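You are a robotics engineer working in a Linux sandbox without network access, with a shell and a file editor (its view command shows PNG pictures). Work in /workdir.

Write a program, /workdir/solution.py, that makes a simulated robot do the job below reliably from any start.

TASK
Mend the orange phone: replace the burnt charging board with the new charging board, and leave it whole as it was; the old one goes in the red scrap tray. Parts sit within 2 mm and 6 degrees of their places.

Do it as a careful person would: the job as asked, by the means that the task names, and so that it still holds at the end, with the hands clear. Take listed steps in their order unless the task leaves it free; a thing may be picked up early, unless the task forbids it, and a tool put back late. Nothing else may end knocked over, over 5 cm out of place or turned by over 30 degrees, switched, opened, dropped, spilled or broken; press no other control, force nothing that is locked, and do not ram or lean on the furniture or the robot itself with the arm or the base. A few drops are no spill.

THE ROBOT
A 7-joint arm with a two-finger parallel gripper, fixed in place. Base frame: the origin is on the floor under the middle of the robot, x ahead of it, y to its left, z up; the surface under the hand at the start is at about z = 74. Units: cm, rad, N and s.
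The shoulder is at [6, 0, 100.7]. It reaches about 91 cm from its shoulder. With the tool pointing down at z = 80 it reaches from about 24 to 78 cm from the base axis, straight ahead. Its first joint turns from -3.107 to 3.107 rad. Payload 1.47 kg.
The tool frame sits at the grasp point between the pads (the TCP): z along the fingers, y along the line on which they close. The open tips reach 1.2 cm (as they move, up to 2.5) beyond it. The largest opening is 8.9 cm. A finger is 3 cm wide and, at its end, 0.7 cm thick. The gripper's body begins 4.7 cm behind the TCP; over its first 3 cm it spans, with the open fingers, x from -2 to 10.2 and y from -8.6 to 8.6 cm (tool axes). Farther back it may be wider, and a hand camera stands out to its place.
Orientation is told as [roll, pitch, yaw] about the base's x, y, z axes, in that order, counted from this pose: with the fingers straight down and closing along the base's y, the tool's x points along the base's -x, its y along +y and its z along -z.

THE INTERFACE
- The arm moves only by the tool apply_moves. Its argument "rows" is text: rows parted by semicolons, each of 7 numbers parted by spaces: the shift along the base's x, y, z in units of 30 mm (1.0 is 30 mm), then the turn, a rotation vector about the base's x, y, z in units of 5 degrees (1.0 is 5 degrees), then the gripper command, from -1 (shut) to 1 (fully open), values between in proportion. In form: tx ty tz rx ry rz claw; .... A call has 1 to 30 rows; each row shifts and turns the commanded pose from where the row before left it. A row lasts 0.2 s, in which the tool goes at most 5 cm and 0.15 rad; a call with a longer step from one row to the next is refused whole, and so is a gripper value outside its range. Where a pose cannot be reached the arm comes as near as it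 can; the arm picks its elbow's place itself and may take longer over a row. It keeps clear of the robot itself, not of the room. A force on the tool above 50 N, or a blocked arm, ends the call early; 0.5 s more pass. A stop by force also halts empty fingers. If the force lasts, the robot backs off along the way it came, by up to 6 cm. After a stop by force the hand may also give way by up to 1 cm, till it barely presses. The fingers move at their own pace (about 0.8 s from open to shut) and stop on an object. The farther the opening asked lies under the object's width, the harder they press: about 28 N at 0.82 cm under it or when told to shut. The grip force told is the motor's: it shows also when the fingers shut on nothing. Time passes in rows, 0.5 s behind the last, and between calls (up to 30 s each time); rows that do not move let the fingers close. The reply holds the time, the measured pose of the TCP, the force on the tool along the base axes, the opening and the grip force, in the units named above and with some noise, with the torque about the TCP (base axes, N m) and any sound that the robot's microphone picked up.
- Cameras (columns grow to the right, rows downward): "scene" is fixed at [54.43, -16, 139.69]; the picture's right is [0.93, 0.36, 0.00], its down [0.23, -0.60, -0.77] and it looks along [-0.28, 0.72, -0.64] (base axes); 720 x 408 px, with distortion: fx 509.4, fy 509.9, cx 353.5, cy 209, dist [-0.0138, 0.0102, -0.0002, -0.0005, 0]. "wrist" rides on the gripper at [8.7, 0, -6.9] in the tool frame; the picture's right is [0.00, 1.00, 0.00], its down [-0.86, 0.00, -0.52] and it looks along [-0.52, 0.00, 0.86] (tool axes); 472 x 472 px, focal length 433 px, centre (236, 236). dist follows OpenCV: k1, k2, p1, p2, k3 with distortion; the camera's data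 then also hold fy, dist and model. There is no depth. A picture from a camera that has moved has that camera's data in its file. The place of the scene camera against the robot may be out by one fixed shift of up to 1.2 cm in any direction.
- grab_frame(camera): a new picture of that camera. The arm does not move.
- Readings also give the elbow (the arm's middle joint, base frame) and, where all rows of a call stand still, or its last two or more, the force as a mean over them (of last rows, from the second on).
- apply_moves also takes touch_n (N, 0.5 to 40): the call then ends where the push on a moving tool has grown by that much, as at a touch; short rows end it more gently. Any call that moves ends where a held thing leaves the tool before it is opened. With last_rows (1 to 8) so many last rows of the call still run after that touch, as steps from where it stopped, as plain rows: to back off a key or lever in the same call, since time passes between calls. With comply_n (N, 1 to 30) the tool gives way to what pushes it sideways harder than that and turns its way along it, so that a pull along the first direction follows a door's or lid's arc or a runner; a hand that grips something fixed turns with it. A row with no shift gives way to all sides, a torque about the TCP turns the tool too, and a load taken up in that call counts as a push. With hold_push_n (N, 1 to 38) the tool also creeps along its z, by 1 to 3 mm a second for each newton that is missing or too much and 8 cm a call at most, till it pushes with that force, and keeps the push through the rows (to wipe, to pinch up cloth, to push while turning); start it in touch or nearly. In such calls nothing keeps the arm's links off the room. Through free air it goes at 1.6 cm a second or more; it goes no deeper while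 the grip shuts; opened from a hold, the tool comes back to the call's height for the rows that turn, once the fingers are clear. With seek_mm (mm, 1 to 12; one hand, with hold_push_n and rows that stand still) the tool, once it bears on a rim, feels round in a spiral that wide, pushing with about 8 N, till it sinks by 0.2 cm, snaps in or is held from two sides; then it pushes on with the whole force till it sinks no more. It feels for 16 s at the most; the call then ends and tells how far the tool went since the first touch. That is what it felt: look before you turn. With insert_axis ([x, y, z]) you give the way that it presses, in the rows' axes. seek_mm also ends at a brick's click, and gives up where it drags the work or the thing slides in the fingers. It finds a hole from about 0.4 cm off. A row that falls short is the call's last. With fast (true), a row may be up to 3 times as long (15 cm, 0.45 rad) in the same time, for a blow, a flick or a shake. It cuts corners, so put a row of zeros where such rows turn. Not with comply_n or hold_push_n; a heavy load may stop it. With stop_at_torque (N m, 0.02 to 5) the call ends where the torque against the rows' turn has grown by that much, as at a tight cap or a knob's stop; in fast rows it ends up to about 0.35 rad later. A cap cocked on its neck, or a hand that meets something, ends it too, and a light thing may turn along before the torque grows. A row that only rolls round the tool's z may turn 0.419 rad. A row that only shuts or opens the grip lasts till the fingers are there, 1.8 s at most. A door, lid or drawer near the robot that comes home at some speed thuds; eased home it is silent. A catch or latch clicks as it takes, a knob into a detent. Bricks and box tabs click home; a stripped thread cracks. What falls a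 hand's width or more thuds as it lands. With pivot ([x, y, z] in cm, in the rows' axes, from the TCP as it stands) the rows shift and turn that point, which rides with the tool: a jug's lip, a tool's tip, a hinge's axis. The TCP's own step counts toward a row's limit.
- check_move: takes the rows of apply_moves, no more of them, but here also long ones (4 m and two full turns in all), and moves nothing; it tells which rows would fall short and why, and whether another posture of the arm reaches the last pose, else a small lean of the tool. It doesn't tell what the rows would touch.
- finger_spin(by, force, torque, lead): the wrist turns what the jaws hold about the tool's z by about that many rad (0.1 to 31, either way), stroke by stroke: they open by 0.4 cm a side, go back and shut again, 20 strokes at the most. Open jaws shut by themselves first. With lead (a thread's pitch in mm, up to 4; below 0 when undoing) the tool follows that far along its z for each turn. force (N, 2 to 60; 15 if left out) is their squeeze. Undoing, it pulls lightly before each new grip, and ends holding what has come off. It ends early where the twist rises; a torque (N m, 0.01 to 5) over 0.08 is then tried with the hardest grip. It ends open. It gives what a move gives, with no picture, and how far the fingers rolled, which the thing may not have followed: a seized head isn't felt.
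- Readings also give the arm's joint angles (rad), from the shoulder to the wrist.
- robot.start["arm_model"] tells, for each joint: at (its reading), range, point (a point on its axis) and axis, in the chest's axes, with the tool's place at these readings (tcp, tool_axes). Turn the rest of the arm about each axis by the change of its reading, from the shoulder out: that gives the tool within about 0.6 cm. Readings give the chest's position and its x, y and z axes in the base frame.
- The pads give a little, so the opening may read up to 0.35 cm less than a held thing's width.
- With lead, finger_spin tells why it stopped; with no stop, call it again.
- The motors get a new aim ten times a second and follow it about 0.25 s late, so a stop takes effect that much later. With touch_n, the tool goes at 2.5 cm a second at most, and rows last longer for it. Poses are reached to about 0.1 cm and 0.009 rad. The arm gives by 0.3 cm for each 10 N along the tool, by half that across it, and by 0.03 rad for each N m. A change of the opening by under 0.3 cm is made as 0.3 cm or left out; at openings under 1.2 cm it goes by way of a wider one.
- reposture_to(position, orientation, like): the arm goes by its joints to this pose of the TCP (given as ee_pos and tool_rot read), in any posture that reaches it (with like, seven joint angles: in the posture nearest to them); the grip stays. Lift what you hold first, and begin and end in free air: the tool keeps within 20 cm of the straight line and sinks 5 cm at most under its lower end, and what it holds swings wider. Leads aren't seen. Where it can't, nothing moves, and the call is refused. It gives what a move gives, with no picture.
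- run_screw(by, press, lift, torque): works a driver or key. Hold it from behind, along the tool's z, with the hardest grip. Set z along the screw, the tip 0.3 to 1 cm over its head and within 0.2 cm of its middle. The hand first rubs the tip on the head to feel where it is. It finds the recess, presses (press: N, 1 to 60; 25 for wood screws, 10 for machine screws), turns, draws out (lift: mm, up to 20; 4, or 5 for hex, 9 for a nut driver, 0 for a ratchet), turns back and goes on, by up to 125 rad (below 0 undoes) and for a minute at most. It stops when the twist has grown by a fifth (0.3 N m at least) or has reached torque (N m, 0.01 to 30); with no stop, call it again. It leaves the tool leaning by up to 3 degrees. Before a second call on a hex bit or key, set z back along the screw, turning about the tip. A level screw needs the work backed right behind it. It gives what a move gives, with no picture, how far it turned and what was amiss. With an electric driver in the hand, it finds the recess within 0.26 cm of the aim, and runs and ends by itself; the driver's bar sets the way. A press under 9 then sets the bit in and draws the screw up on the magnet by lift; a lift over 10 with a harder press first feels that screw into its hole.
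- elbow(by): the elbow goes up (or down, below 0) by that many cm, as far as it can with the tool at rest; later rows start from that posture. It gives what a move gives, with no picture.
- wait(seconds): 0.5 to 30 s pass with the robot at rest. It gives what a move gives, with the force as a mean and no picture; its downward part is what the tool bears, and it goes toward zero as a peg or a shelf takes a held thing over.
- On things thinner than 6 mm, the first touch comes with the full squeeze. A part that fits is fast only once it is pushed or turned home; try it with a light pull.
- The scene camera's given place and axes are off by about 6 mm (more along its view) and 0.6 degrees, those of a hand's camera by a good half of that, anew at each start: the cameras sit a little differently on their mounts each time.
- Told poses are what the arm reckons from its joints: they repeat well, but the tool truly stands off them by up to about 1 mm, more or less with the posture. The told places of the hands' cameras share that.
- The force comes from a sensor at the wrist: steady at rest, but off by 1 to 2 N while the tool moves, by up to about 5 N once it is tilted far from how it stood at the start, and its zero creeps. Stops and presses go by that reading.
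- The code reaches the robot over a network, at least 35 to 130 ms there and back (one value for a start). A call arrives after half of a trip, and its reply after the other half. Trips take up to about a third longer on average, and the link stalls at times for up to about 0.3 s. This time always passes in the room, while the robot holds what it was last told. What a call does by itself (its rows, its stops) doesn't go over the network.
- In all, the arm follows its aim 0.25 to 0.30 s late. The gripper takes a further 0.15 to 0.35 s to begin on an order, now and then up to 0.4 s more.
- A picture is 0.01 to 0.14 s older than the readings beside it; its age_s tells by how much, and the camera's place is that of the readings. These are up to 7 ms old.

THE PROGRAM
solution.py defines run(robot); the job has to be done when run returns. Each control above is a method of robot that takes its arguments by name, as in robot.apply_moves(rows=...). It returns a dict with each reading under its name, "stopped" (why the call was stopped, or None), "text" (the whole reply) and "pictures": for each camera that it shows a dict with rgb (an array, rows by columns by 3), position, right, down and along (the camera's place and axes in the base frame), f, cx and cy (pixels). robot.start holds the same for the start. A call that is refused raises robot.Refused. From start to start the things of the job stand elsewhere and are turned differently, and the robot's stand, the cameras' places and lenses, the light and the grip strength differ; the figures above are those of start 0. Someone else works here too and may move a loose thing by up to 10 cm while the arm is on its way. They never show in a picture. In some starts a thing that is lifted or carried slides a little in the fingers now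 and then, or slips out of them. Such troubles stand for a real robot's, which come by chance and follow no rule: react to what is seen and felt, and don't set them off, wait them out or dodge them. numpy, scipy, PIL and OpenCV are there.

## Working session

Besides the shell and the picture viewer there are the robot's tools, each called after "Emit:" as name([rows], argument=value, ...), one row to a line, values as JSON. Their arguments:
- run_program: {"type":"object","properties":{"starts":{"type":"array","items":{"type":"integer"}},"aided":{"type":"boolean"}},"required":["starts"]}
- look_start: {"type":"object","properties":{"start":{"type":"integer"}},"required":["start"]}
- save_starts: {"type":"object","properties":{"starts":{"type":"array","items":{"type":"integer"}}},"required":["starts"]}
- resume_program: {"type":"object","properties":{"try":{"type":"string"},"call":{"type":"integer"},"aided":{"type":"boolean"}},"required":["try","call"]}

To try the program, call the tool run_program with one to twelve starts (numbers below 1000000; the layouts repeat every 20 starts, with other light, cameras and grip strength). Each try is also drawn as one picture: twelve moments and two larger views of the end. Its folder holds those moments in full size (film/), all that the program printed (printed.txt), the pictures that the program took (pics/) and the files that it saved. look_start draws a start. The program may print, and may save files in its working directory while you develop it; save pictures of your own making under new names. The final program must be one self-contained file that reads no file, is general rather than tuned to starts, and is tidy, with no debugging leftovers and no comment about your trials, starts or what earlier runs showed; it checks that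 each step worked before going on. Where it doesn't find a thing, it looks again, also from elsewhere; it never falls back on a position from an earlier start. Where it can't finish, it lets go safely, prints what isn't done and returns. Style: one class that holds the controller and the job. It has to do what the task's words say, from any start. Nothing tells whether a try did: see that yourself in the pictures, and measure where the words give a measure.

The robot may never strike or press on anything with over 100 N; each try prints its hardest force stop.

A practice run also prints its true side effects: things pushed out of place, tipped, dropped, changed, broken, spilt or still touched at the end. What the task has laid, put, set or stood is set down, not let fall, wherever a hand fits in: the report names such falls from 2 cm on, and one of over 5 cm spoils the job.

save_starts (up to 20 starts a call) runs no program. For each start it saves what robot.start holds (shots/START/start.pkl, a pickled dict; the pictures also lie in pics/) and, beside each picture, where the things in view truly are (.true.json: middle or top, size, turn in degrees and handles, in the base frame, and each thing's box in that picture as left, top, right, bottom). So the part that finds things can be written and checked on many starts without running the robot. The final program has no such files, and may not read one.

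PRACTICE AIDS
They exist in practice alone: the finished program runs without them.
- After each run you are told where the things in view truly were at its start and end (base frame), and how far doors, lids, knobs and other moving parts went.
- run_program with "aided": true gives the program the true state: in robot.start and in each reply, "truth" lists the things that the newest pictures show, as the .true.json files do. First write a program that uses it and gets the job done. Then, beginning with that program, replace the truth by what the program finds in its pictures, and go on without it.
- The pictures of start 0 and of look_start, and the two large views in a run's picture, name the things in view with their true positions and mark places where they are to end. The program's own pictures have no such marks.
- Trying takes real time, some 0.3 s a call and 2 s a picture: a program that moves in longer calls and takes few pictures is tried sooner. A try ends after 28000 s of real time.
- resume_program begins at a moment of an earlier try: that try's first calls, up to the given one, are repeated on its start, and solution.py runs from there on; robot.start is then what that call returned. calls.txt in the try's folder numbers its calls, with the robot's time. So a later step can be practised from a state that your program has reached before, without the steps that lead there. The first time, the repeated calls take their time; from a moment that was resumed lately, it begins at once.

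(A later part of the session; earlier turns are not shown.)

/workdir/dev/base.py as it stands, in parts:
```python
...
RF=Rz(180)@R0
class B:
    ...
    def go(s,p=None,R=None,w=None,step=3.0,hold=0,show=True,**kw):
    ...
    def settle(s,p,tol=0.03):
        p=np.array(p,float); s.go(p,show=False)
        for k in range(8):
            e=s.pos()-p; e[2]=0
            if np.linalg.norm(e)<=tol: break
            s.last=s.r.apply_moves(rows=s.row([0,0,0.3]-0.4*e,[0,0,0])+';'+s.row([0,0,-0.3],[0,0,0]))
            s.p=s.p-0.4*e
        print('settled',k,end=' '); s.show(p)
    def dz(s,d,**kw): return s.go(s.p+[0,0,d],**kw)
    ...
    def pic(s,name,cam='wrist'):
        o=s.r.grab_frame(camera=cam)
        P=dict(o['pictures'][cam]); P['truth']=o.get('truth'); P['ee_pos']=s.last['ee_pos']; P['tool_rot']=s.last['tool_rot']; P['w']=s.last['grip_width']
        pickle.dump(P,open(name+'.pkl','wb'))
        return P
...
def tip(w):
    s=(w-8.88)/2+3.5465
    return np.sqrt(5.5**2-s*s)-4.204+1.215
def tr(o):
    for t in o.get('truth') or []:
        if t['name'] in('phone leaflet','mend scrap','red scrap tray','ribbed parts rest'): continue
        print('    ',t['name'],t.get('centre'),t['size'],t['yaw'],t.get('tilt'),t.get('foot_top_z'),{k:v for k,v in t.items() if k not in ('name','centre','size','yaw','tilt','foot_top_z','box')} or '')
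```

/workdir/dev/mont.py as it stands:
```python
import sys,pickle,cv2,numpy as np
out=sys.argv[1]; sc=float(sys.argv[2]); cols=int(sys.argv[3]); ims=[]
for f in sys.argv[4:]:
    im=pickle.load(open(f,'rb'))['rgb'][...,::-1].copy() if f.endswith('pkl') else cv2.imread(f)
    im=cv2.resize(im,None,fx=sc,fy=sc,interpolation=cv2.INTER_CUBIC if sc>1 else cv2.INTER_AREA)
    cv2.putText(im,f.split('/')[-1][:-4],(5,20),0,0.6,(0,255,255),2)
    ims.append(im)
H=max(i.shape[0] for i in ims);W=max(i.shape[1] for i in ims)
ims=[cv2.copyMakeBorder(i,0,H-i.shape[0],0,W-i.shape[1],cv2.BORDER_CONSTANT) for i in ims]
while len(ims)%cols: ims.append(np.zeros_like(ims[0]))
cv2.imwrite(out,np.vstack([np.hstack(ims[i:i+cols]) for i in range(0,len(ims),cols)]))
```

Emit:
resume_program(try="008_start7", call=158, aided=true)

```text
start 7: the program ran to its end; ended at 281 s after 60 calls; force stops 0; side effects: mend board is still touched; picture: runs/009_start7/film.png
truly, at the start (base frame, cm): new charging board middle [43.4, 1.2, 75.3], turned 39.0 degrees; inner frame middle [47.0, 14.0, 77.0], turned -90.0 degrees; orange back cover middle [47.0, 14.0, 77.1], turned -90.0 degrees; mend scrap top [51.5, 41.0, 74.4], turned -87.0 degrees; ribbed parts rest middle [47.2, -3.5, 74.5], turned -51.0 degrees; phone leaflet middle [70.5, 11.9, 87.3], turned -94.0 degrees; red scrap tray middle [51.5, 41.0, 75.2], turned -87.0 degrees
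truly, at the end (base frame, cm): new charging board middle [42.4, 13.8, 78.5], turned -90.0 degrees; loudspeaker middle [33.1, 12.0, 74.2], turned -90.0 degrees; white battery middle [32.2, 22.0, 74.6], turned -90.0 degrees; inner frame middle [33.0, 22.0, 74.5], turned -90.0 degrees; orange back cover middle [44.0, 28.0, 74.5], turned -90.0 degrees; burnt charging board middle [51.5, 41.0, 74.6], turned -90.0 degrees; mend scrap top [51.5, 41.0, 74.4], turned -87.0 degrees; ribbed parts rest middle [47.2, -3.5, 74.5], turned -51.0 degrees; phone leaflet middle [70.5, 11.9, 87.3], turned -94.0 degrees; red scrap tray middle [51.5, 41.0, 75.2], turned -87.0 degrees
1] w 4.59 ff 27.3  
t 250.9 aim [42.3 14.  78.7] pos [42.38, 13.98, 79.26] tip 76.93 F [1.1, -0.1, -0.4] M [0.01, -0.08, 0.01] w 4.59 ff 27.1 stopped in row 10: the force on the tool changed by as much  
--- -0.15 0
t 253.1 aim None pos [42.19, 14.05, 79.9] tip 77.57 F [-0.5, 0.0, -0.1] M [0.01, -0.09, -0.01] w 4.59 ff 27.1  
t 255.7 aim [42.25 14.   78.7 ] pos [42.26, 14.0, 79.39] tip 77.06 F [0.0, -0.1, 0.0] M [0.02, -0.04, -0.01] w 4.59 ff 27.5 stopped in row 10: the force on the tool changed by as much  
--- -0.2 0
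t 257.9 aim None pos [42.18, 14.01, 79.9] tip 77.57 F [0.0, -0.1, -0.2] M [0.0, -0.01, 0.0] w 4.59 ff 28.2  
t 260.3 aim [42.2 14.  78.7] pos [42.23, 13.99, 79.39] tip 77.06 F [0.2, -0.3, 0.2] M [0.04, 0.01, 0.0] w 4.59 ff 27.6 stopped in row 9: the force on the tool changed by as much a 
--- 0 0.1
t 262.5 aim None pos [42.4, 14.1, 79.87] tip 77.54 F [-0.4, 0.0, 0.1] M [0.01, -0.05, -0.01] w 4.59 ff 26.8  
t 264.7 aim [42.4 14.1 78.7] pos [42.39, 14.1, 79.38] tip 77.05 F [-0.1, 0.1, 0.1] M [0.0, -0.02, 0.0] w 4.59 ff 27.2 stopped in row 8: the force on the tool changed by as much a 
--- 0 0.2
t 266.9 aim None pos [42.44, 14.2, 79.9] tip 77.57 F [-0.1, -0.1, -0.2] M [0.03, -0.02, -0.01] w 4.59 ff 27.4  
t 269.3 aim [42.4 14.2 78.7] pos [42.42, 14.18, 79.39] tip 77.06 F [-0.5, 0.3, 0.4] M [-0.02, -0.07, 0.0] w 4.59 ff 27.1 stopped in row 9: the force on the tool changed by as much a 
--- 0 -0.1
t 271.5 aim None pos [42.34, 13.83, 79.91] tip 77.58 F [-0.2, -0.1, 0.2] M [0.03, -0.03, -0.01] w 4.59 ff 27.0  
t 274.7 aim [42.4 13.9 78.7] pos [42.38, 13.93, 78.99] tip 76.66 F [-0.5, 0.0, 0.9] M [0.03, -0.08, 0.0] w 4.59 ff 27.4 stopped in row 13: the force on the tool changed by as much  
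--- 0 -0.2
t 276.9 aim None pos [42.39, 13.75, 79.92] tip 77.59 F [-0.2, 0.1, 0.0] M [-0.02, -0.04, 0.0] w 4.59 ff 27.9  
t 279.0 aim [42.4 13.8 78.7] pos [42.4, 13.78, 79.37] tip 77.04 F [-0.3, -0.2, 0.5] M [0.03, -0.05, 0.0] w 4.59 ff 27.5 stopped in row 8: the force on the tool changed by as much a 
     new charging board [42.4, 13.8, 78.5] [4.6, 1.7, 0.3] -90.0 1 [78.3, 78.7] 
     loudspeaker [33.1, 12.0, 74.2] [4.2, 1.6, 0.4] -90.0 0 [74.0, 74.3] 
     white battery [32.2, 22.0, 74.6] [4.2, 4.8, 0.6] -90.0 0 [74.3, 74.9] 
     inner frame [33.0, 22.0, 74.5] [5.6, 11.6, 0.9] -90.0 0 [74.0, 74.9] 
     orange back cover [44.0, 28.0, 74.5] [5.9, 11.9, 1.1] -90.0 0 [74.0, 75.1] 
     burnt charging board [51.5, 41.0, 74.6] [4.6, 1.7, 0.3] -90.0 0 [74.4, 74.7]
```

```bash
cd /workdir; R=$(ls -d runs/* | tail -1); echo $R; grep -v '^   ' $R/printed.txt | head -30 | cut -c1-130; python3 dev/mont.py pics/a.png 1 4 $R/t?.pkl; tail -1 $R/calls.txt
```

```text
runs/009_start7
t 192.6 aim [42.4 14.  83. ] pos [42.31, 13.98, 83.01] tip 80.80 F [-0.3, -0.1, -0.2] M [0.02, -0.05, -0.01] w 5.4 ff 0.0  
t 196.8 aim [43.3  1.1 83. ] pos [43.25, 0.97, 83.01] tip 80.80 F [-0.2, 0.1, 0.1] M [-0.02, -0.02, -0.01] w 5.4 ff 0.0  
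settled 7 t 205.8 aim [43.3  1.1 79. ] pos [43.3, 1.06, 78.95] tip 76.74 F [-0.2, -0.2, -0.1] M [0.03, -0.03, 0.0] w 5.4 ff 0.1  
t 206.6 aim [43.3   1.1  77.23] pos [43.25, 1.03, 77.17] tip 74.96 F [0.1, 0.0, 0.1] M [0.0, 0.0, 0.0] w 5.4 ff 0.1  
t 208.6 aim [43.3   1.1  77.23] pos [43.24, 1.04, 77.19] tip 74.86 F [-0.1, -0.1, 0.2] M [0.02, -0.02, -0.01] w 4.59 ff 27.4  
t 210.1 aim [43.3   1.1  78.23] pos [43.25, 1.03, 78.25] tip 75.92 F [-0.3, 0.1, -0.3] M [-0.01, -0.06, 0.0] w 4.59 ff 27.8  
t 211.0 aim [43.3   1.1  82.23] pos [43.24, 1.04, 82.28] tip 79.95 F [-0.4, 0.0, -0.5] M [0.0, -0.05, -0.01] w 4.59 ff 27.8  
t 215.2 aim [42.4 14.  82. ] pos [42.36, 14.02, 82.02] tip 79.69 F [-0.2, 0.1, 0.1] M [-0.01, -0.03, 0.0] w 4.59 ff 27.9  
settled 0 t 216.0 aim [42.4 14.  80. ] pos [42.39, 13.99, 80.01] tip 77.68 F [0.4, 0.0, 0.1] M [0.0, 0.06, -0.01] w 4.59 ff 27.8  
--- 0 0
t 216.9 aim None pos [42.37, 13.98, 79.88] tip 77.55 F [0.0, 0.0, 0.4] M [0.0, 0.01, -0.01] w 4.59 ff 27.9  
t 220.2 aim [42.4 14.  78.7] pos [42.38, 13.99, 79.02] tip 76.69 F [-0.3, -0.1, 0.8] M [-0.02, -0.03, -0.01] w 4.59 ff 27.5 stoppe
--- 0.05 0
t 222.7 aim None pos [42.47, 14.02, 79.86] tip 77.53 F [0.1, 0.1, 0.3] M [0.0, 0.0, -0.01] w 4.59 ff 27.4  
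t 225.8 aim [42.45 14.   78.7 ] pos [42.44, 13.99, 79.0] tip 76.67 F [0.5, -0.2, 0.5] M [0.01, 0.07, 0.0] w 4.59 ff 27.9 stopped i
--- 0.1 0
t 228.0 aim None pos [42.48, 13.9, 79.9] tip 77.57 F [-0.1, 0.0, 0.3] M [-0.01, -0.01, 0.0] w 4.59 ff 28.1  
t 231.1 aim [42.5 14.  78.7] pos [42.47, 14.0, 79.02] tip 76.69 F [-0.4, 0.1, 0.4] M [-0.02, -0.05, -0.01] w 4.59 ff 27.5 stopped 
--- 0.15 0
t 233.3 aim None pos [42.53, 14.0, 79.9] tip 77.57 F [0.1, 0.1, -0.2] M [-0.01, 0.0, -0.02] w 4.59 ff 27.5  
t 236.4 aim [42.55 14.   78.7 ] pos [42.47, 13.99, 79.0] tip 76.67 F [-0.3, -0.1, 0.7] M [0.03, -0.01, -0.01] w 4.59 ff 27.6 stopp
--- 0.2 0
t 238.6 aim None pos [42.57, 13.98, 79.94] tip 77.61 F [-0.1, -0.1, 0.1] M [0.02, 0.0, 0.0] w 4.59 ff 27.9  
t 240.6 aim [42.6 14.  78.7] pos [42.55, 14.02, 79.39] tip 77.06 F [-0.4, 0.1, 0.2] M [-0.02, -0.03, -0.01] w 4.59 ff 27.1 stopped
--- -0.05 0
t 242.8 aim None pos [42.32, 14.04, 79.94] tip 77.61 F [-0.3, -0.2, 0.1] M [0.03, -0.06, 0.0] w 4.59 ff 27.1  
t 246.1 aim [42.35 14.   78.7 ] pos [42.39, 14.01, 79.01] tip 76.68 F [0.5, -0.2, 0.8] M [-0.02, -0.05, -0.02] w 4.59 ff 27.3 stop
--- -0.1 0
t 248.3 aim None pos [42.34, 14.0, 79.89] tip 77.56 F [-0.4, -0.2, 0.2] M [0.04, -0.07, -0.01] w 4.59 ff 27.3  
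t 250.9 aim [42.3 14.  78.7] pos [42.38, 13.98, 79.26] tip 76.93 F [1.1, -0.1, -0.4] M [0.01, -0.08, 0.01] w 4.59 ff 27.1 stopped 
218 280.5 s grab_frame
```

View /workdir/pics/a.png

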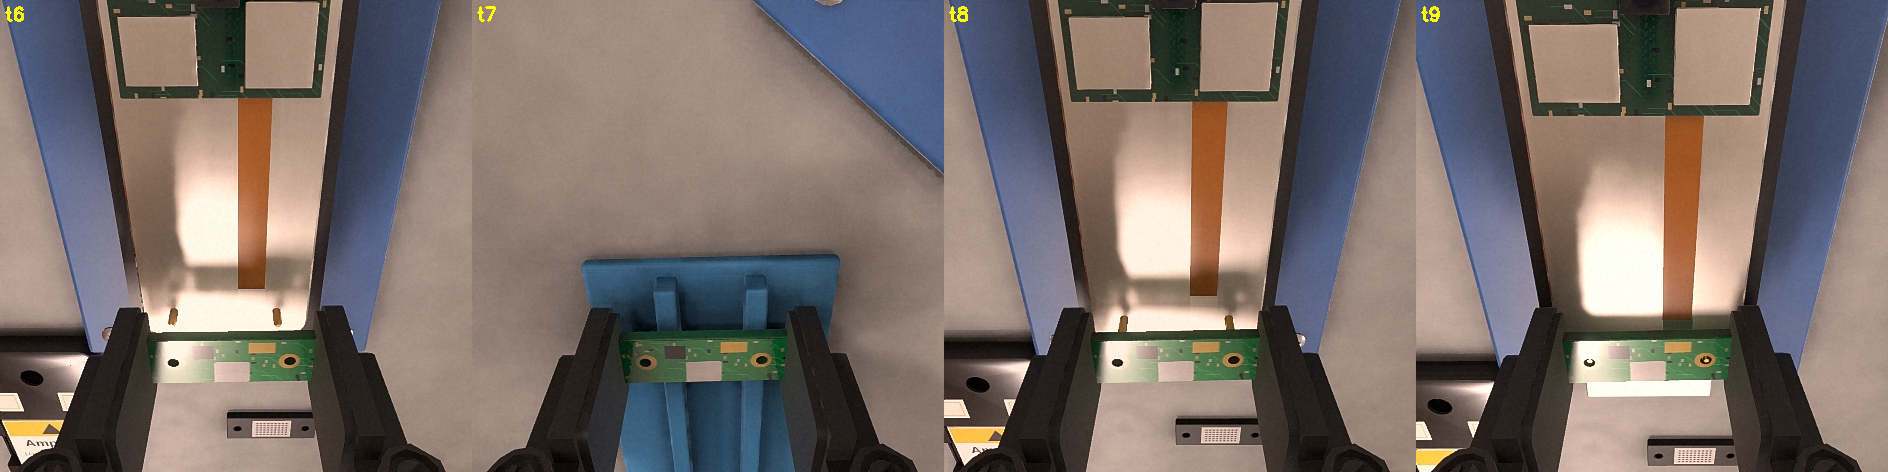

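```bash
cd /workdir; cat > dev/e9.py <<'EOF'
def run(robot):
    b=B(robot,w=3.7); R=RF
    b.go(R=R); b.settle([42.42,13.98,79.9]); b.go([42.42,13.98,78.7],step=0.1,touch_n=3)
    b.dz(0.08); b.go(w=5.4,hold=3); b.dz(3); tr(b.pic('u0'))
    b.go([33.1,12,82],w=5.2); b.settle([33.1,12,77.5]); b.go([33.1,12,76],step=0.1,touch_n=2); b.go([33.1,12,74.03+tip(4.2)]); b.go(w=3.3,hold=3); b.pic('u1')
    b.dz(5); b.go([42.4,14,81.5]); b.settle([42.42,13.98,80.1]); b.go([42.42,13.98,78.7],step=0.1,touch_n=3)
    b.go(w=5.2,hold=3); b.dz(3); tr(b.pic('u2'))
    b.go([33,22,82],w=7); b.settle([33,22,77.5]); b.go([33,22,74.12+tip(5.6)]); b.go(w=4.7,hold=3); b.dz(6); b.go([47,14,82])
    for dx,dy in [(0,0),(0.1,0),(0.2,0),(0.3,0),(-0.1,0),(-0.2,0),(0,0.1),(0,0.2),(0,-0.1),(0,-0.2)]:
        print('---',dx,dy)
        b.go([47+dx,14+dy,80.0],show=False)
        b.go([47+dx,14+dy,78.4],step=0.1,touch_n=2.5)
        b.go([47+dx,14+dy,80.0],step=0.3,show=False)
        if b.last.get('heard'): print(b.last['heard'])
    b.settle([47,14,80]); b.go([47,14,78.4],step=0.1,touch_n=2.5); tr(b.pic('u3'))
    for i in range(6): b.dz(-0.1,hold=2)
    tr(b.pic('u4'))
EOF
cat dev/base.py dev/e9.py > solution.py
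```

```text
(no output)
```

Emit:
resume_program(try="009_start7", call=218, aided=true)

```text
start 7: the program ran to its end; ended at 395 s after 85 calls; force stops 0; side effects: mend frame is still touched; picture: runs/010_start7/film.png
truly, at the start (base frame, cm): new charging board middle [43.4, 1.2, 75.3], turned 39.0 degrees; inner frame middle [47.0, 14.0, 77.0], turned -90.0 degrees; orange back cover middle [47.0, 14.0, 77.1], turned -90.0 degrees; mend scrap top [51.5, 41.0, 74.4], turned -87.0 degrees; ribbed parts rest middle [47.2, -3.5, 74.5], turned -51.0 degrees; phone leaflet middle [70.5, 11.9, 87.3], turned -94.0 degrees; red scrap tray middle [51.5, 41.0, 75.2], turned -87.0 degrees
truly, at the end (base frame, cm): white battery middle [46.2, 14.0, 77.3], turned -90.0 degrees; inner frame middle [47.1, 14.0, 77.1], turned -90.0 degrees; orange back cover middle [44.0, 28.0, 74.5], turned -90.0 degrees; burnt charging board middle [51.5, 41.0, 74.6], turned -90.0 degrees; mend scrap top [51.5, 41.0, 74.4], turned -87.0 degrees; ribbed parts rest middle [47.2, -3.5, 74.5], turned -51.0 degrees; phone leaflet middle [70.5, 11.9, 87.3], turned -94.0 degrees; red scrap tray middle [51.5, 41.0, 75.2], turned -87.0 degrees
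.3] M [0.03, -0.05, -0.01] w 5.59 ff 23.1 stopped in row 13: the force on the tool changed by as much  
--- 0 -0.1
t 372.4 aim [47.  13.9 78.4] pos [46.97, 13.93, 79.19] tip 77.02 F [0.7, 0.7, -1.0] M [0.04, -0.07, 0.0] w 5.59 ff 23.2 stopped in row 9: the force on the tool changed by as much a 
--- 0 -0.2
t 377.4 aim [47.  13.8 78.4] pos [47.01, 13.91, 78.98] tip 76.81 F [0.4, 1.0, -0.1] M [0.03, -0.06, 0.01] w 5.59 ff 23.8 stopped in row 12: the force on the tool changed by as much  
settled 4 t 383.5 aim [47. 14. 80.] pos [46.98, 13.99, 80.06] tip 77.89 F [-0.2, 0.0, -0.5] M [-0.01, -0.03, 0.0] w 5.59 ff 23.5  
t 386.9 aim [47.  14.  78.4] pos [47.05, 14.02, 78.96] tip 76.79 F [0.0, -0.2, 1.0] M [-0.01, -0.04, 0.0] w 5.59 ff 23.2 stopped in row 14: the force on the tool changed by as much  
     new charging board [42.4, 14.0, 76.8] [4.6, 1.7, 0.3] -90.0 0 [76.6, 77.0] 
     loudspeaker [42.4, 14.0, 77.2] [4.2, 1.6, 0.4] -90.0 0 [77.0, 77.3] 
     white battery [46.2, 14.0, 77.3] [4.2, 4.8, 0.6] -90.0 0 [77.0, 77.6] 
     inner frame [47.0, 14.0, 77.1] [5.6, 11.6, 0.9] -90.0 0 [76.7, 77.6] 
     orange back cover [44.0, 28.0, 74.5] [5.9, 11.9, 1.1] -90.0 0 [74.0, 75.1] 
     burnt charging board [51.5, 41.0, 74.6] [4.6, 1.7, 0.3] -90.0 0 [74.4, 74.7] 
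t 388.3 aim [47.02 14.   78.86] pos [47.05, 14.02, 78.95] tip 76.78 F [-0.2, -0.3, 2.4] M [-0.01, 0.0, 0.0] w 5.59 ff 22.9  
t 389.5 aim [47.02 14.   78.76] pos [47.08, 14.02, 78.95] tip 76.78 F [-1.1, -0.5, 4.5] M [-0.04, 0.0, 0.0] w 5.59 ff 23.3  
t 390.7 aim [47.02 14.   78.66] pos [47.09, 14.02, 78.95] tip 76.78 F [-1.1, -1.6, 6.3] M [-0.04, 0.0, 0.0] w 5.59 ff 22.9  
t 391.9 aim [47.02 14.   78.56] pos [47.09, 14.03, 78.94] tip 76.77 F [-1.9, -2.1, 8.4] M [-0.04, 0.03, 0.0] w 5.59 ff 23.6  
t 393.1 aim [47.02 14.   78.46] pos [47.1, 14.03, 78.94] tip 76.77 F [-3.0, -2.4, 10.8] M [-0.05, 0.04, 0.01] w 5.59 ff 23.6  
t 394.3 aim [47.02 14.   78.36] pos [47.09, 14.05, 78.95] tip 76.78 F [-3.9, -2.6, 13.1] M [-0.07, 0.07, 0.0] w 5.59 ff 23.5  
     new charging board [42.4, 14.0, 76.8] [4.6, 1.7, 0.3] -90.0 0 [76.6, 77.0] 
     loudspeaker [42.4, 14.0, 77.2] [4.2, 1.6, 0.4] -90.0 0 [77.0, 77.3] 
     white battery [46.2, 14.0, 77.3] [4.2, 4.8, 0.6] -90.0 0 [76.9, 77.6] 
     inner frame [47.1, 14.0, 77.1] [5.6, 11.6, 0.9] -90.0 0 [76.6, 77.6] 
     orange back cover [44.0, 28.0, 74.5] [5.9, 11.9, 1.1] -90.0 0 [74.0, 75.1] 
     burnt charging board [51.5, 41.0, 74.6] [4.6, 1.7, 0.3] -90.0 0 [74.4, 74.7]
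```

```bash
cd /workdir; R=$(ls -d runs/* | tail -1); echo $R; grep -v -e 'burnt' -e 'orange' -e battery $R/printed.txt | head -58 | cut -c1-130; python3 dev/mont.py pics/a.png 0.8 5 $R/u?.pkl; tail -1 $R/calls.txt
```

```text
runs/010_start7
t 281.3 aim [42.4  13.75 80.34] pos [42.4, 13.75, 80.34] tip 78.01 F [-0.1, -0.2, -0.3] M [0.02, -0.03, -0.01] w 4.59 ff 27.3  
settled 4 t 286.1 aim [42.42 13.98 79.9 ] pos [42.41, 14.0, 79.91] tip 77.58 F [-0.4, 0.0, -0.1] M [0.02, -0.07, -0.01] w 4.59 ff 
t 289.3 aim [42.42 13.98 78.7 ] pos [42.44, 14.01, 79.0] tip 76.67 F [-0.4, -0.6, 0.5] M [0.06, -0.02, 0.0] w 4.59 ff 27.0 stopped
t 290.1 aim [42.42 13.97 79.08] pos [42.44, 14.01, 79.1] tip 76.77 F [0.0, 0.2, 0.1] M [-0.02, 0.0, -0.02] w 4.59 ff 27.5  
t 291.9 aim [42.42 13.97 79.08] pos [42.44, 14.01, 79.1] tip 76.89 F [-0.1, -0.1, 0.0] M [0.03, -0.02, -0.02] w 5.37 ff 0.1  
t 292.7 aim [42.42 13.97 82.08] pos [42.46, 13.99, 82.08] tip 79.87 F [0.1, -0.3, 0.0] M [0.04, 0.02, -0.02] w 5.37 ff 0.1  
     new charging board [42.4, 14.0, 76.8] [4.6, 1.7, 0.3] -90.0 0 [76.6, 77.0] 
     loudspeaker [33.1, 12.0, 74.2] [4.2, 1.6, 0.4] -90.0 0 [74.0, 74.3] 
     inner frame [33.0, 22.0, 74.5] [5.6, 11.6, 0.9] -90.0 0 [74.0, 74.9] 
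t 294.2 aim [33.1 12.  82. ] pos [33.05, 12.0, 81.94] tip 79.68 F [-0.1, -0.2, 0.1] M [0.02, -0.01, 0.01] w 5.08 ff 0.1  
settled 0 t 295.2 aim [33.1 12.  77.5] pos [33.09, 12.01, 77.46] tip 75.20 F [-0.3, -0.2, -0.3] M [0.03, -0.05, 0.0] w 5.08 ff 0.1
t 298.6 aim [33.1 12.  76. ] pos [33.1, 12.04, 76.27] tip 74.01 F [-0.1, -0.1, 0.2] M [0.02, -0.04, -0.01] w 5.08 ff 0.1 stopped i
t 299.4 aim [33.1  12.   76.41] pos [33.09, 12.01, 76.41] tip 74.15 F [0.1, -0.3, -0.1] M [0.04, 0.01, 0.0] w 5.08 ff 0.0  
t 301.4 aim [33.1  12.   76.41] pos [33.08, 12.01, 76.42] tip 74.04 F [-0.3, -0.3, 0.2] M [0.05, -0.06, 0.0] w 4.21 ff 23.1  
t 302.5 aim [33.1  12.   81.41] pos [33.04, 12.04, 81.42] tip 79.04 F [-0.2, -0.2, -0.3] M [0.05, -0.03, -0.01] w 4.21 ff 22.5  
t 303.9 aim [42.4 14.  81.5] pos [42.38, 13.99, 81.49] tip 79.11 F [-0.4, 0.1, 0.0] M [-0.02, -0.07, 0.0] w 4.21 ff 23.3  
settled 6 t 310.7 aim [42.42 13.98 80.1 ] pos [42.4, 13.96, 80.08] tip 77.70 F [0.1, -0.1, 0.0] M [0.02, 0.01, 0.0] w 4.21 ff 23.1
t 313.4 aim [42.42 13.98 78.7 ] pos [42.43, 13.97, 79.36] tip 76.98 F [-0.4, -0.3, 0.8] M [0.04, -0.01, -0.02] w 4.21 ff 23.4 stop
t 315.2 aim [42.42 13.96 79.36] pos [42.43, 13.97, 79.36] tip 77.12 F [-0.2, 0.1, 0.2] M [0.0, -0.04, -0.01] w 5.21 ff 0.1  
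t 316.0 aim [42.42 13.96 82.36] pos [42.37, 13.94, 82.44] tip 80.20 F [0.0, -0.2, -0.1] M [0.04, 0.01, 0.0] w 5.21 ff 0.1  
     new charging board [42.4, 14.0, 76.8] [4.6, 1.7, 0.3] -90.0 0 [76.6, 77.0] 
     loudspeaker [42.4, 14.0, 77.2] [4.2, 1.6, 0.4] -90.0 0 [77.0, 77.3] 
     inner frame [33.0, 22.0, 74.5] [5.6, 11.6, 0.9] -90.0 0 [74.0, 74.9] 
t 317.7 aim [33. 22. 82.] pos [33.01, 22.01, 82.04] tip 80.18 F [-0.6, -0.2, 0.1] M [0.02, -0.09, 0.0] w 6.99 ff 0.1  
settled 5 t 323.7 aim [33.  22.  77.5] pos [33.01, 22.02, 77.51] tip 75.65 F [-0.2, 0.0, -0.3] M [0.0, -0.04, 0.01] w 6.99 ff 0.0 
t 324.5 aim [33.   22.   76.29] pos [33.02, 22.04, 76.29] tip 74.43 F [0.0, -0.3, 0.2] M [0.05, 0.01, -0.01] w 6.99 ff 0.1  
t 326.5 aim [33.   22.   76.29] pos [33.03, 22.05, 76.31] tip 74.14 F [0.3, -0.1, 0.0] M [0.04, 0.07, -0.02] w 5.59 ff 22.9  
t 327.5 aim [33.   22.   82.29] pos [32.95, 22.0, 82.36] tip 80.19 F [-0.6, -0.1, -0.6] M [0.0, -0.11, 0.0] w 5.59 ff 22.9  
t 329.4 aim [47. 14. 82.] pos [46.97, 13.98, 82.03] tip 79.86 F [-0.5, -0.2, -0.2] M [0.03, -0.08, 0.0] w 5.59 ff 23.3  
--- 0 0
t 332.8 aim [47.  14.  78.4] pos [47.01, 13.99, 79.18] tip 77.01 F [0.7, -0.5, -0.4] M [0.03, 0.02, 0.0] w 5.59 ff 23.7 stopped in
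--- 0.1 0
t 337.9 aim [47.1 14.  78.4] pos [47.05, 14.03, 79.0] tip 76.83 F [-0.3, -0.7, 0.2] M [0.07, -0.02, -0.01] w 5.59 ff 22.9 stopped 
--- 0.2 0
t 342.5 aim [47.2 14.  78.4] pos [47.08, 14.0, 79.11] tip 76.94 F [-1.3, -1.2, -0.9] M [0.01, 0.05, 0.0] w 5.59 ff 23.9 stopped in
--- 0.3 0
t 347.7 aim [47.3 14.  78.4] pos [47.27, 14.05, 78.99] tip 76.82 F [-0.6, -0.3, 0.4] M [0.04, -0.06, 0.0] w 5.59 ff 23.6 stopped i
--- -0.1 0
t 352.6 aim [46.9 14.  78.4] pos [46.98, 14.0, 79.19] tip 77.02 F [2.0, -1.3, -0.1] M [0.03, -0.06, 0.0] w 5.59 ff 22.6 stopped in
--- -0.2 0
t 357.6 aim [46.8 14.  78.4] pos [46.8, 14.02, 78.96] tip 76.79 F [-0.1, -0.2, 0.2] M [0.02, 0.0, -0.01] w 5.59 ff 23.1 stopped in
--- 0 0.1
t 362.5 aim [47.  14.1 78.4] pos [47.01, 14.05, 79.13] tip 76.96 F [0.8, -2.8, -0.3] M [-0.03, -0.06, -0.01] w 5.59 ff 23.7 stoppe
--- 0 0.2
t 367.7 aim [47.  14.2 78.4] pos [47.0, 14.26, 78.98] tip 76.81 F [-0.3, -0.2, -0.3] M [0.03, -0.05, -0.01] w 5.59 ff 23.1 stopped
--- 0 -0.1
t 372.4 aim [47.  13.9 78.4] pos [46.97, 13.93, 79.19] tip 77.02 F [0.7, 0.7, -1.0] M [0.04, -0.07, 0.0] w 5.59 ff 23.2 stopped in
--- 0 -0.2
t 377.4 aim [47.  13.8 78.4] pos [47.01, 13.91, 78.98] tip 76.81 F [0.4, 1.0, -0.1] M [0.03, -0.06, 0.01] w 5.59 ff 23.8 stopped i
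settled 4 t 383.5 aim [47. 14. 80.] pos [46.98, 13.99, 80.06] tip 77.89 F [-0.2, 0.0, -0.5] M [-0.01, -0.03, 0.0] w 5.59 ff 23.5  
t 386.9 aim [47.  14.  78.4] pos [47.05, 14.02, 78.96] tip 76.79 F [0.0, -0.2, 1.0] M [-0.01, -0.04, 0.0] w 5.59 ff 23.2 stopped i
     new charging board [42.4, 14.0, 76.8] [4.6, 1.7, 0.3] -90.0 0 [76.6, 77.0] 
     loudspeaker [42.4, 14.0, 77.2] [4.2, 1.6, 0.4] -90.0 0 [77.0, 77.3] 
     inner frame [47.0, 14.0, 77.1] [5.6, 11.6, 0.9] -90.0 0 [76.7, 77.6] 
t 388.3 aim [47.02 14.   78.86] pos [47.05, 14.02, 78.95] tip 76.78 F [-0.2, -0.3, 2.4] M [-0.01, 0.0, 0.0] w 5.59 ff 22.9  
t 389.5 aim [47.02 14.   78.76] pos [47.08, 14.02, 78.95] tip 76.78 F [-1.1, -0.5, 4.5] M [-0.04, 0.0, 0.0] w 5.59 ff 23.3  
t 390.7 aim [47.02 14.   78.66] pos [47.09, 14.02, 78.95] tip 76.78 F [-1.1, -1.6, 6.3] M [-0.04, 0.0, 0.0] w 5.59 ff 22.9  
t 391.9 aim [47.02 14.   78.56] pos [47.09, 14.03, 78.94] tip 76.77 F [-1.9, -2.1, 8.4] M [-0.04, 0.03, 0.0] w 5.59 ff 23.6  
303 394.6 s grab_frame
```

View /workdir/pics/a.png

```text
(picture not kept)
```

```bash
cd /workdir; cat > dev/e10.py <<'EOF'
def run(robot):
    b=B(robot,w=4.7); R=RF
    b.dz(1.8,step=0.3)
    b.go(R=R); b.settle([47,14,80]); b.go([47,14,79.0],step=0.2)
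    for i in range(12):
        o=b.dz(-0.1,hold=1)
        if o.get('heard'): break
    tr(b.pic('u4'))
    b.go([47,14,78.85]); 
    b.dz(0.15,hold=2); b.dz(-0.15,hold=2)
    b.go(w=7.5,hold=3); b.dz(4); tr(b.pic('u5'))
    b.go([44,28,83]); b.settle([44,28,78]); b.go([44,28,74.2+tip(5.9)]); b.go(w=5,hold=3); b.dz(6.5); b.go([47,14,82.5])
    b.settle([47,14,80.3]); b.go([47,14,78.4],step=0.1,touch_n=3)
    for i in range(12):
        o=b.dz(-0.1,hold=1)
        if o.get('heard'): break
    tr(b.pic('u6'))
EOF
cat dev/base.py dev/e10.py > solution.py
```

```text
(no output)
```

Emit:
resume_program(try="010_start7", call=303, aided=true)

```text
start 7: the program ran to its end; ended at 441 s after 43 calls; force stops 0; side effects: mend cover is still touched; picture: runs/011_start7/film.png
truly, at the start (base frame, cm): new charging board middle [43.4, 1.2, 75.3], turned 39.0 degrees; inner frame middle [47.0, 14.0, 77.0], turned -90.0 degrees; orange back cover middle [47.0, 14.0, 77.1], turned -90.0 degrees; mend scrap top [51.5, 41.0, 74.4], turned -87.0 degrees; ribbed parts rest middle [47.2, -3.5, 74.5], turned -51.0 degrees; phone leaflet middle [70.5, 11.9, 87.3], turned -94.0 degrees; red scrap tray middle [51.5, 41.0, 75.2], turned -87.0 degrees
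truly, at the end (base frame, cm): inner frame middle [47.0, 14.0, 77.0], turned -90.0 degrees; orange back cover middle [47.0, 14.0, 77.1], turned -90.0 degrees; burnt charging board middle [51.5, 41.0, 74.6], turned -90.0 degrees; mend scrap top [51.5, 41.0, 74.4], turned -87.0 degrees; ribbed parts rest middle [47.2, -3.5, 74.5], turned -51.0 degrees; phone leaflet middle [70.5, 11.9, 87.3], turned -94.0 degrees; red scrap tray middle [51.5, 41.0, 75.2], turned -87.0 degrees
2 F [-0.2, -0.1, 0.1] M [0.03, -0.04, 0.01] w 5.91 ff 22.8  
t 421.8 aim [47.  14.  82.5] pos [46.87, 13.97, 81.93] tip 79.82 F [-0.1, -0.2, -0.4] M [0.02, -0.02, 0.01] w 5.91 ff 23.3  
settled 4 t 426.6 aim [47.  14.  80.3] pos [46.99, 14.01, 79.71] tip 77.60 F [-0.7, -0.2, -0.2] M [0.04, -0.11, 0.02] w 5.91 ff 22.8  
t 429.1 aim [47.  14.  78.4] pos [47.01, 13.98, 78.96] tip 76.85 F [0.9, -0.6, -0.2] M [0.02, -0.08, 0.01] w 5.91 ff 23.3 stopped in row 10: the force on the tool changed by as much  
t 430.1 aim [47.04 14.   78.86] pos [46.99, 14.01, 78.91] tip 76.80 F [1.9, -1.6, 0.1] M [-0.01, -0.07, 0.04] w 5.91 ff 22.9  
t 431.1 aim [47.04 14.   78.76] pos [46.99, 14.01, 78.9] tip 76.79 F [1.9, -1.7, 0.0] M [0.01, -0.09, 0.04] w 5.91 ff 23.1  
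t 432.1 aim [47.04 14.   78.66] pos [46.98, 13.99, 78.8] tip 76.69 F [1.4, -2.1, 2.5] M [-0.05, -0.07, 0.05] w 5.91 ff 23.2  
t 433.1 aim [47.04 14.   78.56] pos [46.98, 13.99, 78.8] tip 76.69 F [0.8, -2.5, 4.1] M [-0.05, -0.03, 0.05] w 5.91 ff 23.4  
t 434.1 aim [47.04 14.   78.46] pos [46.99, 14.0, 78.8] tip 76.69 F [-0.1, -2.6, 6.5] M [-0.06, -0.02, 0.05] w 5.91 ff 22.9  
t 435.1 aim [47.04 14.   78.36] pos [47.0, 14.0, 78.79] tip 76.68 F [-0.1, -1.6, 8.0] M [-0.06, 0.0, 0.04] w 5.91 ff 23.1  
t 436.1 aim [47.04 14.   78.26] pos [47.01, 14.01, 78.79] tip 76.68 F [-1.0, -2.0, 10.2] M [-0.06, 0.0, 0.05] w 5.91 ff 23.4  
t 437.1 aim [47.04 14.   78.16] pos [47.05, 14.02, 78.79] tip 76.68 F [-1.8, -2.3, 12.2] M [-0.07, 0.03, 0.05] w 5.91 ff 22.6  
t 438.1 aim [47.04 14.   78.06] pos [47.06, 14.02, 78.78] tip 76.67 F [-3.1, -2.7, 14.6] M [-0.06, 0.06, 0.05] w 5.91 ff 23.2  
t 439.1 aim [47.04 14.   77.96] pos [47.06, 14.02, 78.78] tip 76.67 F [-3.2, -2.6, 14.6] M [-0.07, 0.04, 0.04] w 5.91 ff 23.5  
t 440.1 aim [47.04 14.   77.86] pos [47.07, 14.02, 78.77] tip 76.66 F [-4.2, -3.0, 16.8] M [-0.06, 0.09, 0.06] w 5.91 ff 22.9  
t 441.1 aim [47.04 14.   77.76] pos [47.04, 13.98, 78.67] tip 76.56 F [-5.1, -3.9, 17.8] M [-0.11, 0.09, 0.06] w 5.91 ff 23.3  snap
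     new charging board [42.4, 14.0, 76.8] [4.6, 1.7, 0.3] -90.0 0 [76.6, 77.0] 
     loudspeaker [42.4, 14.0, 77.2] [4.2, 1.6, 0.4] -90.0 0 [77.0, 77.3] 
     white battery [46.2, 14.0, 77.2] [4.2, 4.8, 0.6] -90.0 0 [76.9, 77.5] 
     inner frame [47.0, 14.0, 77.0] [5.6, 11.6, 0.9] -90.0 0 [76.6, 77.5] 
     orange back cover [47.0, 14.0, 77.1] [5.9, 11.9, 1.1] -90.0 0 [76.6, 77.6] 
     burnt charging board [51.5, 41.0, 74.6] [4.6, 1.7, 0.3] -90.0 0 [74.4, 74.7]
```

```bash
cd /workdir; R=$(ls -d runs/* | tail -1); echo $R; grep -v -e 'burnt'  $R/printed.txt | head -32 | cut -c1-140;  tail -1 $R/calls.txt
```

```text
runs/011_start7
t 396.4 aim [47.13 14.03 80.75] pos [46.97, 14.0, 80.13] tip 77.96 F [-0.6, -0.1, -0.3] M [0.0, -0.09, -0.01] w 5.59 ff 23.2  
t 397.1 aim [47.13 14.03 80.75] pos [47.0, 14.04, 80.16] tip 77.99 F [-0.3, 0.0, -0.6] M [0.0, -0.06, 0.0] w 5.59 ff 23.3  
settled 1 t 398.9 aim [47. 14. 80.] pos [46.98, 13.99, 79.41] tip 77.24 F [-0.4, 0.1, -0.3] M [-0.01, -0.06, 0.0] w 5.59 ff 23.4  
t 400.7 aim [47. 14. 79.] pos [47.03, 14.02, 78.96] tip 76.79 F [-1.4, -1.1, 9.5] M [-0.03, -0.05, 0.01] w 5.59 ff 23.3  
t 401.7 aim [47.  14.  78.9] pos [47.07, 14.01, 78.95] tip 76.78 F [-2.5, -1.7, 11.8] M [-0.04, -0.03, 0.0] w 5.59 ff 23.6  
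t 402.7 aim [47.  14.  78.8] pos [47.08, 14.02, 78.94] tip 76.77 F [-2.6, -2.5, 13.7] M [-0.08, -0.01, 0.01] w 5.59 ff 23.2  
t 403.7 aim [47.  14.  78.7] pos [47.05, 13.99, 78.84] tip 76.67 F [-3.9, -3.7, 14.6] M [-0.14, -0.06, 0.03] w 5.59 ff 23.1  snap
     new charging board [42.4, 14.0, 76.8] [4.6, 1.7, 0.3] -90.0 0 [76.6, 77.0] 
     loudspeaker [42.4, 14.0, 77.2] [4.2, 1.6, 0.4] -90.0 0 [77.0, 77.3] 
     white battery [46.2, 14.0, 77.2] [4.2, 4.8, 0.6] -90.0 0 [76.9, 77.5] 
     inner frame [47.0, 14.0, 77.0] [5.6, 11.6, 0.9] -90.0 0 [76.6, 77.5] 
     orange back cover [44.0, 28.0, 74.5] [5.9, 11.9, 1.1] -90.0 0 [74.0, 75.1] 
t 404.6 aim [47.   14.   78.85] pos [47.05, 13.99, 78.85] tip 76.68 F [-1.4, -2.5, 11.7] M [-0.12, -0.02, 0.01] w 5.59 ff 23.3  
t 405.8 aim [47. 14. 79.] pos [47.05, 13.99, 78.85] tip 76.68 F [-0.7, -2.1, 9.3] M [-0.13, -0.08, 0.02] w 5.59 ff 22.7  
t 407.0 aim [47.   14.   78.85] pos [47.05, 13.99, 78.85] tip 76.68 F [-1.5, -2.4, 11.6] M [-0.13, -0.03, 0.02] w 5.59 ff 23.1  
t 409.4 aim [47.   14.   78.85] pos [47.05, 13.99, 78.85] tip 77.15 F [-0.3, -0.4, -0.2] M [0.06, -0.04, 0.01] w 7.53 ff 0.1  
t 410.4 aim [47.   14.   82.85] pos [46.84, 14.06, 82.22] tip 80.52 F [-0.3, -0.1, -0.2] M [0.01, -0.05, 0.0] w 7.53 ff 0.1  
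     new charging board [42.4, 14.0, 76.8] [4.6, 1.7, 0.3] -90.0 0 [76.6, 77.0] 
     loudspeaker [42.4, 14.0, 77.2] [4.2, 1.6, 0.4] -90.0 0 [77.0, 77.3] 
     white battery [46.2, 14.0, 77.2] [4.2, 4.8, 0.6] -90.0 0 [76.9, 77.5] 
     inner frame [47.0, 14.0, 77.0] [5.6, 11.6, 0.9] -90.0 0 [76.6, 77.5] 
     orange back cover [44.0, 28.0, 74.5] [5.9, 11.9, 1.1] -90.0 0 [74.0, 75.1] 
t 412.3 aim [44. 28. 83.] pos [43.84, 28.01, 82.41] tip 80.71 F [0.0, -0.1, -0.2] M [0.02, 0.01, -0.01] w 7.53 ff 0.0  
settled 3 t 416.2 aim [44. 28. 78.] pos [43.98, 28.0, 77.43] tip 75.73 F [0.2, -0.6, -0.2] M [0.09, 0.02, 0.0] w 7.53 ff 0.0  
t 417.0 aim [44.   28.   76.31] pos [43.91, 27.97, 75.75] tip 74.05 F [-0.2, 0.4, -0.2] M [-0.05, -0.06, 0.01] w 7.53 ff 0.1  
t 419.0 aim [44.   28.   76.31] pos [43.99, 27.97, 76.13] tip 74.02 F [-1.3, -1.7, 7.9] M [-0.15, -0.06, -0.03] w 5.91 ff 23.1  
t 420.2 aim [44.   28.   82.81] pos [43.8, 27.94, 82.23] tip 80.12 F [-0.2, -0.1, 0.1] M [0.03, -0.04, 0.01] w 5.91 ff 22.8  
t 421.8 aim [47.  14.  82.5] pos [46.87, 13.97, 81.93] tip 79.82 F [-0.1, -0.2, -0.4] M [0.02, -0.02, 0.01] w 5.91 ff 23.3  
settled 4 t 426.6 aim [47.  14.  80.3] pos [46.99, 14.01, 79.71] tip 77.60 F [-0.7, -0.2, -0.2] M [0.04, -0.11, 0.02] w 5.91 ff 22.8  
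t 429.1 aim [47.  14.  78.4] pos [47.01, 13.98, 78.96] tip 76.85 F [0.9, -0.6, -0.2] M [0.02, -0.08, 0.01] w 5.91 ff 23.3 stopped in row 10:
t 430.1 aim [47.04 14.   78.86] pos [46.99, 14.01, 78.91] tip 76.80 F [1.9, -1.6, 0.1] M [-0.01, -0.07, 0.04] w 5.91 ff 22.9  
t 431.1 aim [47.04 14.   78.76] pos [46.99, 14.01, 78.9] tip 76.79 F [1.9, -1.7, 0.0] M [0.01, -0.09, 0.04] w 5.91 ff 23.1  
346 441.2 s grab_frame
```

```bash
cd /workdir; cat > dev/geo.py <<'EOF'
import numpy as np, cv2, pickle, glob
from scipy.spatial.transform import Rotation as Rot
from scipy.optimize import least_squares
R0=np.diag([-1.,1.,-1.])
def rot_of(rpy): return Rot.from_euler('xyz',rpy).as_matrix()@R0
def load(f): return pickle.load(open(f,'rb'))
def campose(P,c=np.zeros(6)):
    R=np.c_[P['right'],P['down'],P['along']]; u,_,vt=np.linalg.svd(R); R=u@vt
    return np.array(P['position'])+R@c[:3], R@Rot.from_rotvec(c[3:]).as_matrix()
def proj(P,X,c=np.zeros(6),f=None):
    p,R=campose(P,c); q=(np.atleast_2d(X)-p)@R
    return q[:,:2]/q[:,2:]*(f or P['f'])+[P['cx']-0.5,P['cy']-0.5]
def rectify(P,c,x0,x1,y0,y1,z,res):
    xs=np.arange(x1,x0,-res); ys=np.arange(y1,y0,-res)
    X,Y=np.meshgrid(xs,ys,indexing='ij')
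    uv=proj(P,np.c_[X.ravel(),Y.ravel(),np.full(X.size,z)],c).reshape(*X.shape,2).astype(np.float32)
    return cv2.remap(P['rgb'],uv[...,0],uv[...,1],cv2.INTER_CUBIC)[...,::-1].copy()
EOF
cat > dev/cal7.py <<'EOF'
import sys; sys.path.insert(0,'dev')
from geo import *
M=[]
for i in range(20):
    d=load(f'shots/{i}/start.pkl'); P=d['pictures']['wrist']; R=rot_of(d['tool_rot'])
    M.append(np.r_[R.T@(P['position']-d['ee_pos']),R.T@P['along'],R.T@P['right'],d['chest position'][2]])
M=np.array(M); print(M.mean(0).round(4),M.std(0).round(4))
files=[f for f in sorted(glob.glob('runs/0*_start7/*.pkl')) if 'leaf' not in f and 'helds' not in f]
S=np.array([[47+a*7.0,14+b*4.2,74.85] for a in(1,-1) for b in(1,-1)])
c=np.zeros(6)
def detect(P,X,c):
    uv=proj(P,X,c)[0]; p,R=campose(P,c); dep=(X-p)@R[:,2]
    if dep<3: return
    r=0.42*P['f']/dep; W=int(r*2.2+6)
    u,v=np.round(uv).astype(int)
    if min(u,v)<W or max(u,v)>471-W: return
    im=P['rgb'][v-W:v+W+1,u-W:u+W+1].astype(float)+8
    b=np.log(im[...,2]/im[...,0]); bl=np.percentile(b,70)
    if bl<0.3: return
    m=(b<(bl-0.1)/2).astype(np.uint8)
    n,lab,st,cen=cv2.connectedComponentsWithStats(m)
    for k in range(1,n):
        x,y,w,h,a=st[k]
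        if x>0 and y>0 and x+w<2*W+1 and y+h<2*W+1 and 0.35<a/(np.pi*r*r)<1.4:
            cs,_=cv2.findContours((lab==k).astype(np.uint8),cv2.RETR_EXTERNAL,cv2.CHAIN_APPROX_NONE)
            mm=np.zeros_like(m); cv2.drawContours(mm,cs,-1,1,-1); yy,xx=np.nonzero(mm)
            return np.array([xx.mean()+u-W,yy.mean()+v-W]), np.ptp(xx)*dep/P['f']
Ps=[load(f) for f in files]
for it in range(3):
    obs=[]
    for f,P in zip(files,Ps):
        for k in range(4):
            o=detect(P,S[k],c)
            if o is not None: obs.append((P,k,o[0],f,o[1]))
    def res(x):
        return np.concatenate([proj(P,x[6:18].reshape(4,3)[k],x[:6])[0]-o for P,k,o,f,_ in obs])
    r=least_squares(res,np.r_[c,S.ravel()],loss='soft_l1',f_scale=0.5); c=r.x[:6]; S=r.x[6:18].reshape(4,3)
    print(len(obs),c.round(4),S.round(3),np.median(np.abs(r.fun)),np.std(r.fun))
print(np.median([o[4] for o in obs]))
for (P,k,o,f,_),e in zip(obs,r.fun.reshape(-1,2)):
    if np.abs(e).max()>0.7: print(f,k,e.round(2))
np.save('dev/c7.npy',c)
EOF
python3 dev/cal7.py
```

```text
[ 8.65200e+00  2.95000e-02 -6.79540e+00 -5.17100e-01 -1.00000e-04
  8.55900e-01 -0.00000e+00  1.00000e+00  1.00000e-04  1.00701e+02] [0.0166 0.0146 0.0132 0.0008 0.0009 0.0005 0.001  0.     0.0007 0.0077]
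52 [ 0.1089 -0.4958 -0.0766 -0.0067  0.0013  0.008 ] [[54.393 18.356 74.872]
 [54.4    9.58  74.861]
 [39.6   18.343 74.86 ]
 [39.616  9.554 74.864]] 0.19248822069052096 0.4865954721139375
43 [ 0.1141 -0.4559 -0.1087 -0.0051  0.0011  0.0098] [[54.419 18.356 74.853]
 [54.39   9.562 74.887]
 [39.61  18.353 74.903]
 [39.599  9.56  74.876]] 0.21578712892879537 0.4533399167167152
43 [ 0.1141 -0.4559 -0.1087 -0.0051  0.0011  0.0098] [[54.419 18.356 74.853]
 [54.39   9.562 74.887]
 [39.61  18.353 74.903]
 [39.599  9.56  74.876]] 0.21578712892879537 0.4533399167167152
0.8066420969145573
runs/004_start7/in1.pkl 0 [-1.12 -0.05]
runs/004_start7/in1.pkl 1 [-1.26  0.4 ]
runs/004_start7/in1.pkl 3 [-0.78  0.01]
runs/004_start7/s.pkl 1 [ 0.57 -1.77]
runs/004_start7/s.pkl 3 [ 0.86 -0.32]
runs/006_start7/f0.pkl 1 [-0.22  0.93]
runs/007_start7/s2.pkl 1 [-0.8   0.55]
runs/010_start7/u1.pkl 3 [ 0.82 -0.03]
runs/010_start7/u3.pkl 1 [-0.34  0.77]
runs/010_start7/u4.pkl 1 [ 0.3  -1.09]
runs/011_start7/u4.pkl 1 [ 0.8 -0.4]
```

```bash
cd /workdir; cat > dev/rect1.py <<'EOF'
import sys; sys.path.insert(0,'dev')
from geo import *
c=np.load('dev/c7.npy')
def panel(f,cx,cy,hx,hy,z,res,step=1.0,yaw=0):
    P=load(f)
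    us=np.arange(hx,-hx,-res); vs=np.arange(hy,-hy,-res); U,V=np.meshgrid(us,vs,indexing='ij')
    a=np.radians(yaw); X=cx+U*np.cos(a)-V*np.sin(a); Y=cy+U*np.sin(a)+V*np.cos(a)
    uv=proj(P,np.c_[X.ravel(),Y.ravel(),np.full(X.size,z)],c).reshape(*X.shape,2).astype(np.float32)
    im=cv2.remap(P['rgb'],uv[...,0],uv[...,1],cv2.INTER_CUBIC)[...,::-1].copy()
    im=(255*(im/255.)**0.75).astype(np.uint8)
    for u in np.arange(-20,20,step):
        for v in np.arange(-20,20,step):
            if abs(u)<hx and abs(v)<hy: cv2.drawMarker(im,(int(round((hy-v)/res)),int(round((hx-u)/res))),(255,255,0) if u or v else (0,0,255),cv2.MARKER_CROSS,5)
    return im
if __name__=='__main__':
    A=[panel('runs/004_start7/in1.pkl',47,14,9,5.8,74.8,0.02),panel('runs/002_start7/ph1.pkl',47,14,9,3.4,77.62,0.02),panel('runs/004_start7/in1.pkl',47,14,9,3.4,77.5,0.02),panel('runs/007_start7/s2.pkl',47,14,9,3.4,76.65,0.02)]
    cv2.imwrite('pics/a.png',np.hstack(A))
    B=[panel('runs/007_start7/s2.pkl',42.4,14,1.4,2.8,77.35,0.01,0.5),panel('runs/002_start7/bd.pkl',43.4,1.2,1.4,2.8,75.43,0.01,0.5,129),panel('runs/007_start7/s5.pkl',42.4,14,1.4,2.8,76.98,0.01,0.5),
       panel('runs/008_start7/t0.pkl',33.1,12,1.4,2.8,74.35,0.01,0.5),panel('runs/008_start7/t6.pkl',43.4,1.2,1.4,2.8,75.43,0.01,0.5,129),panel('runs/008_start7/t3.pkl',51.5,41,1.4,2.8,74.73,0.01,0.5)]
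    cv2.imwrite('pics/b.png',np.vstack([np.hstack(B[:3]),np.hstack(B[3:])]))
EOF
python3 dev/rect1.py
```

```text
(no output)
```

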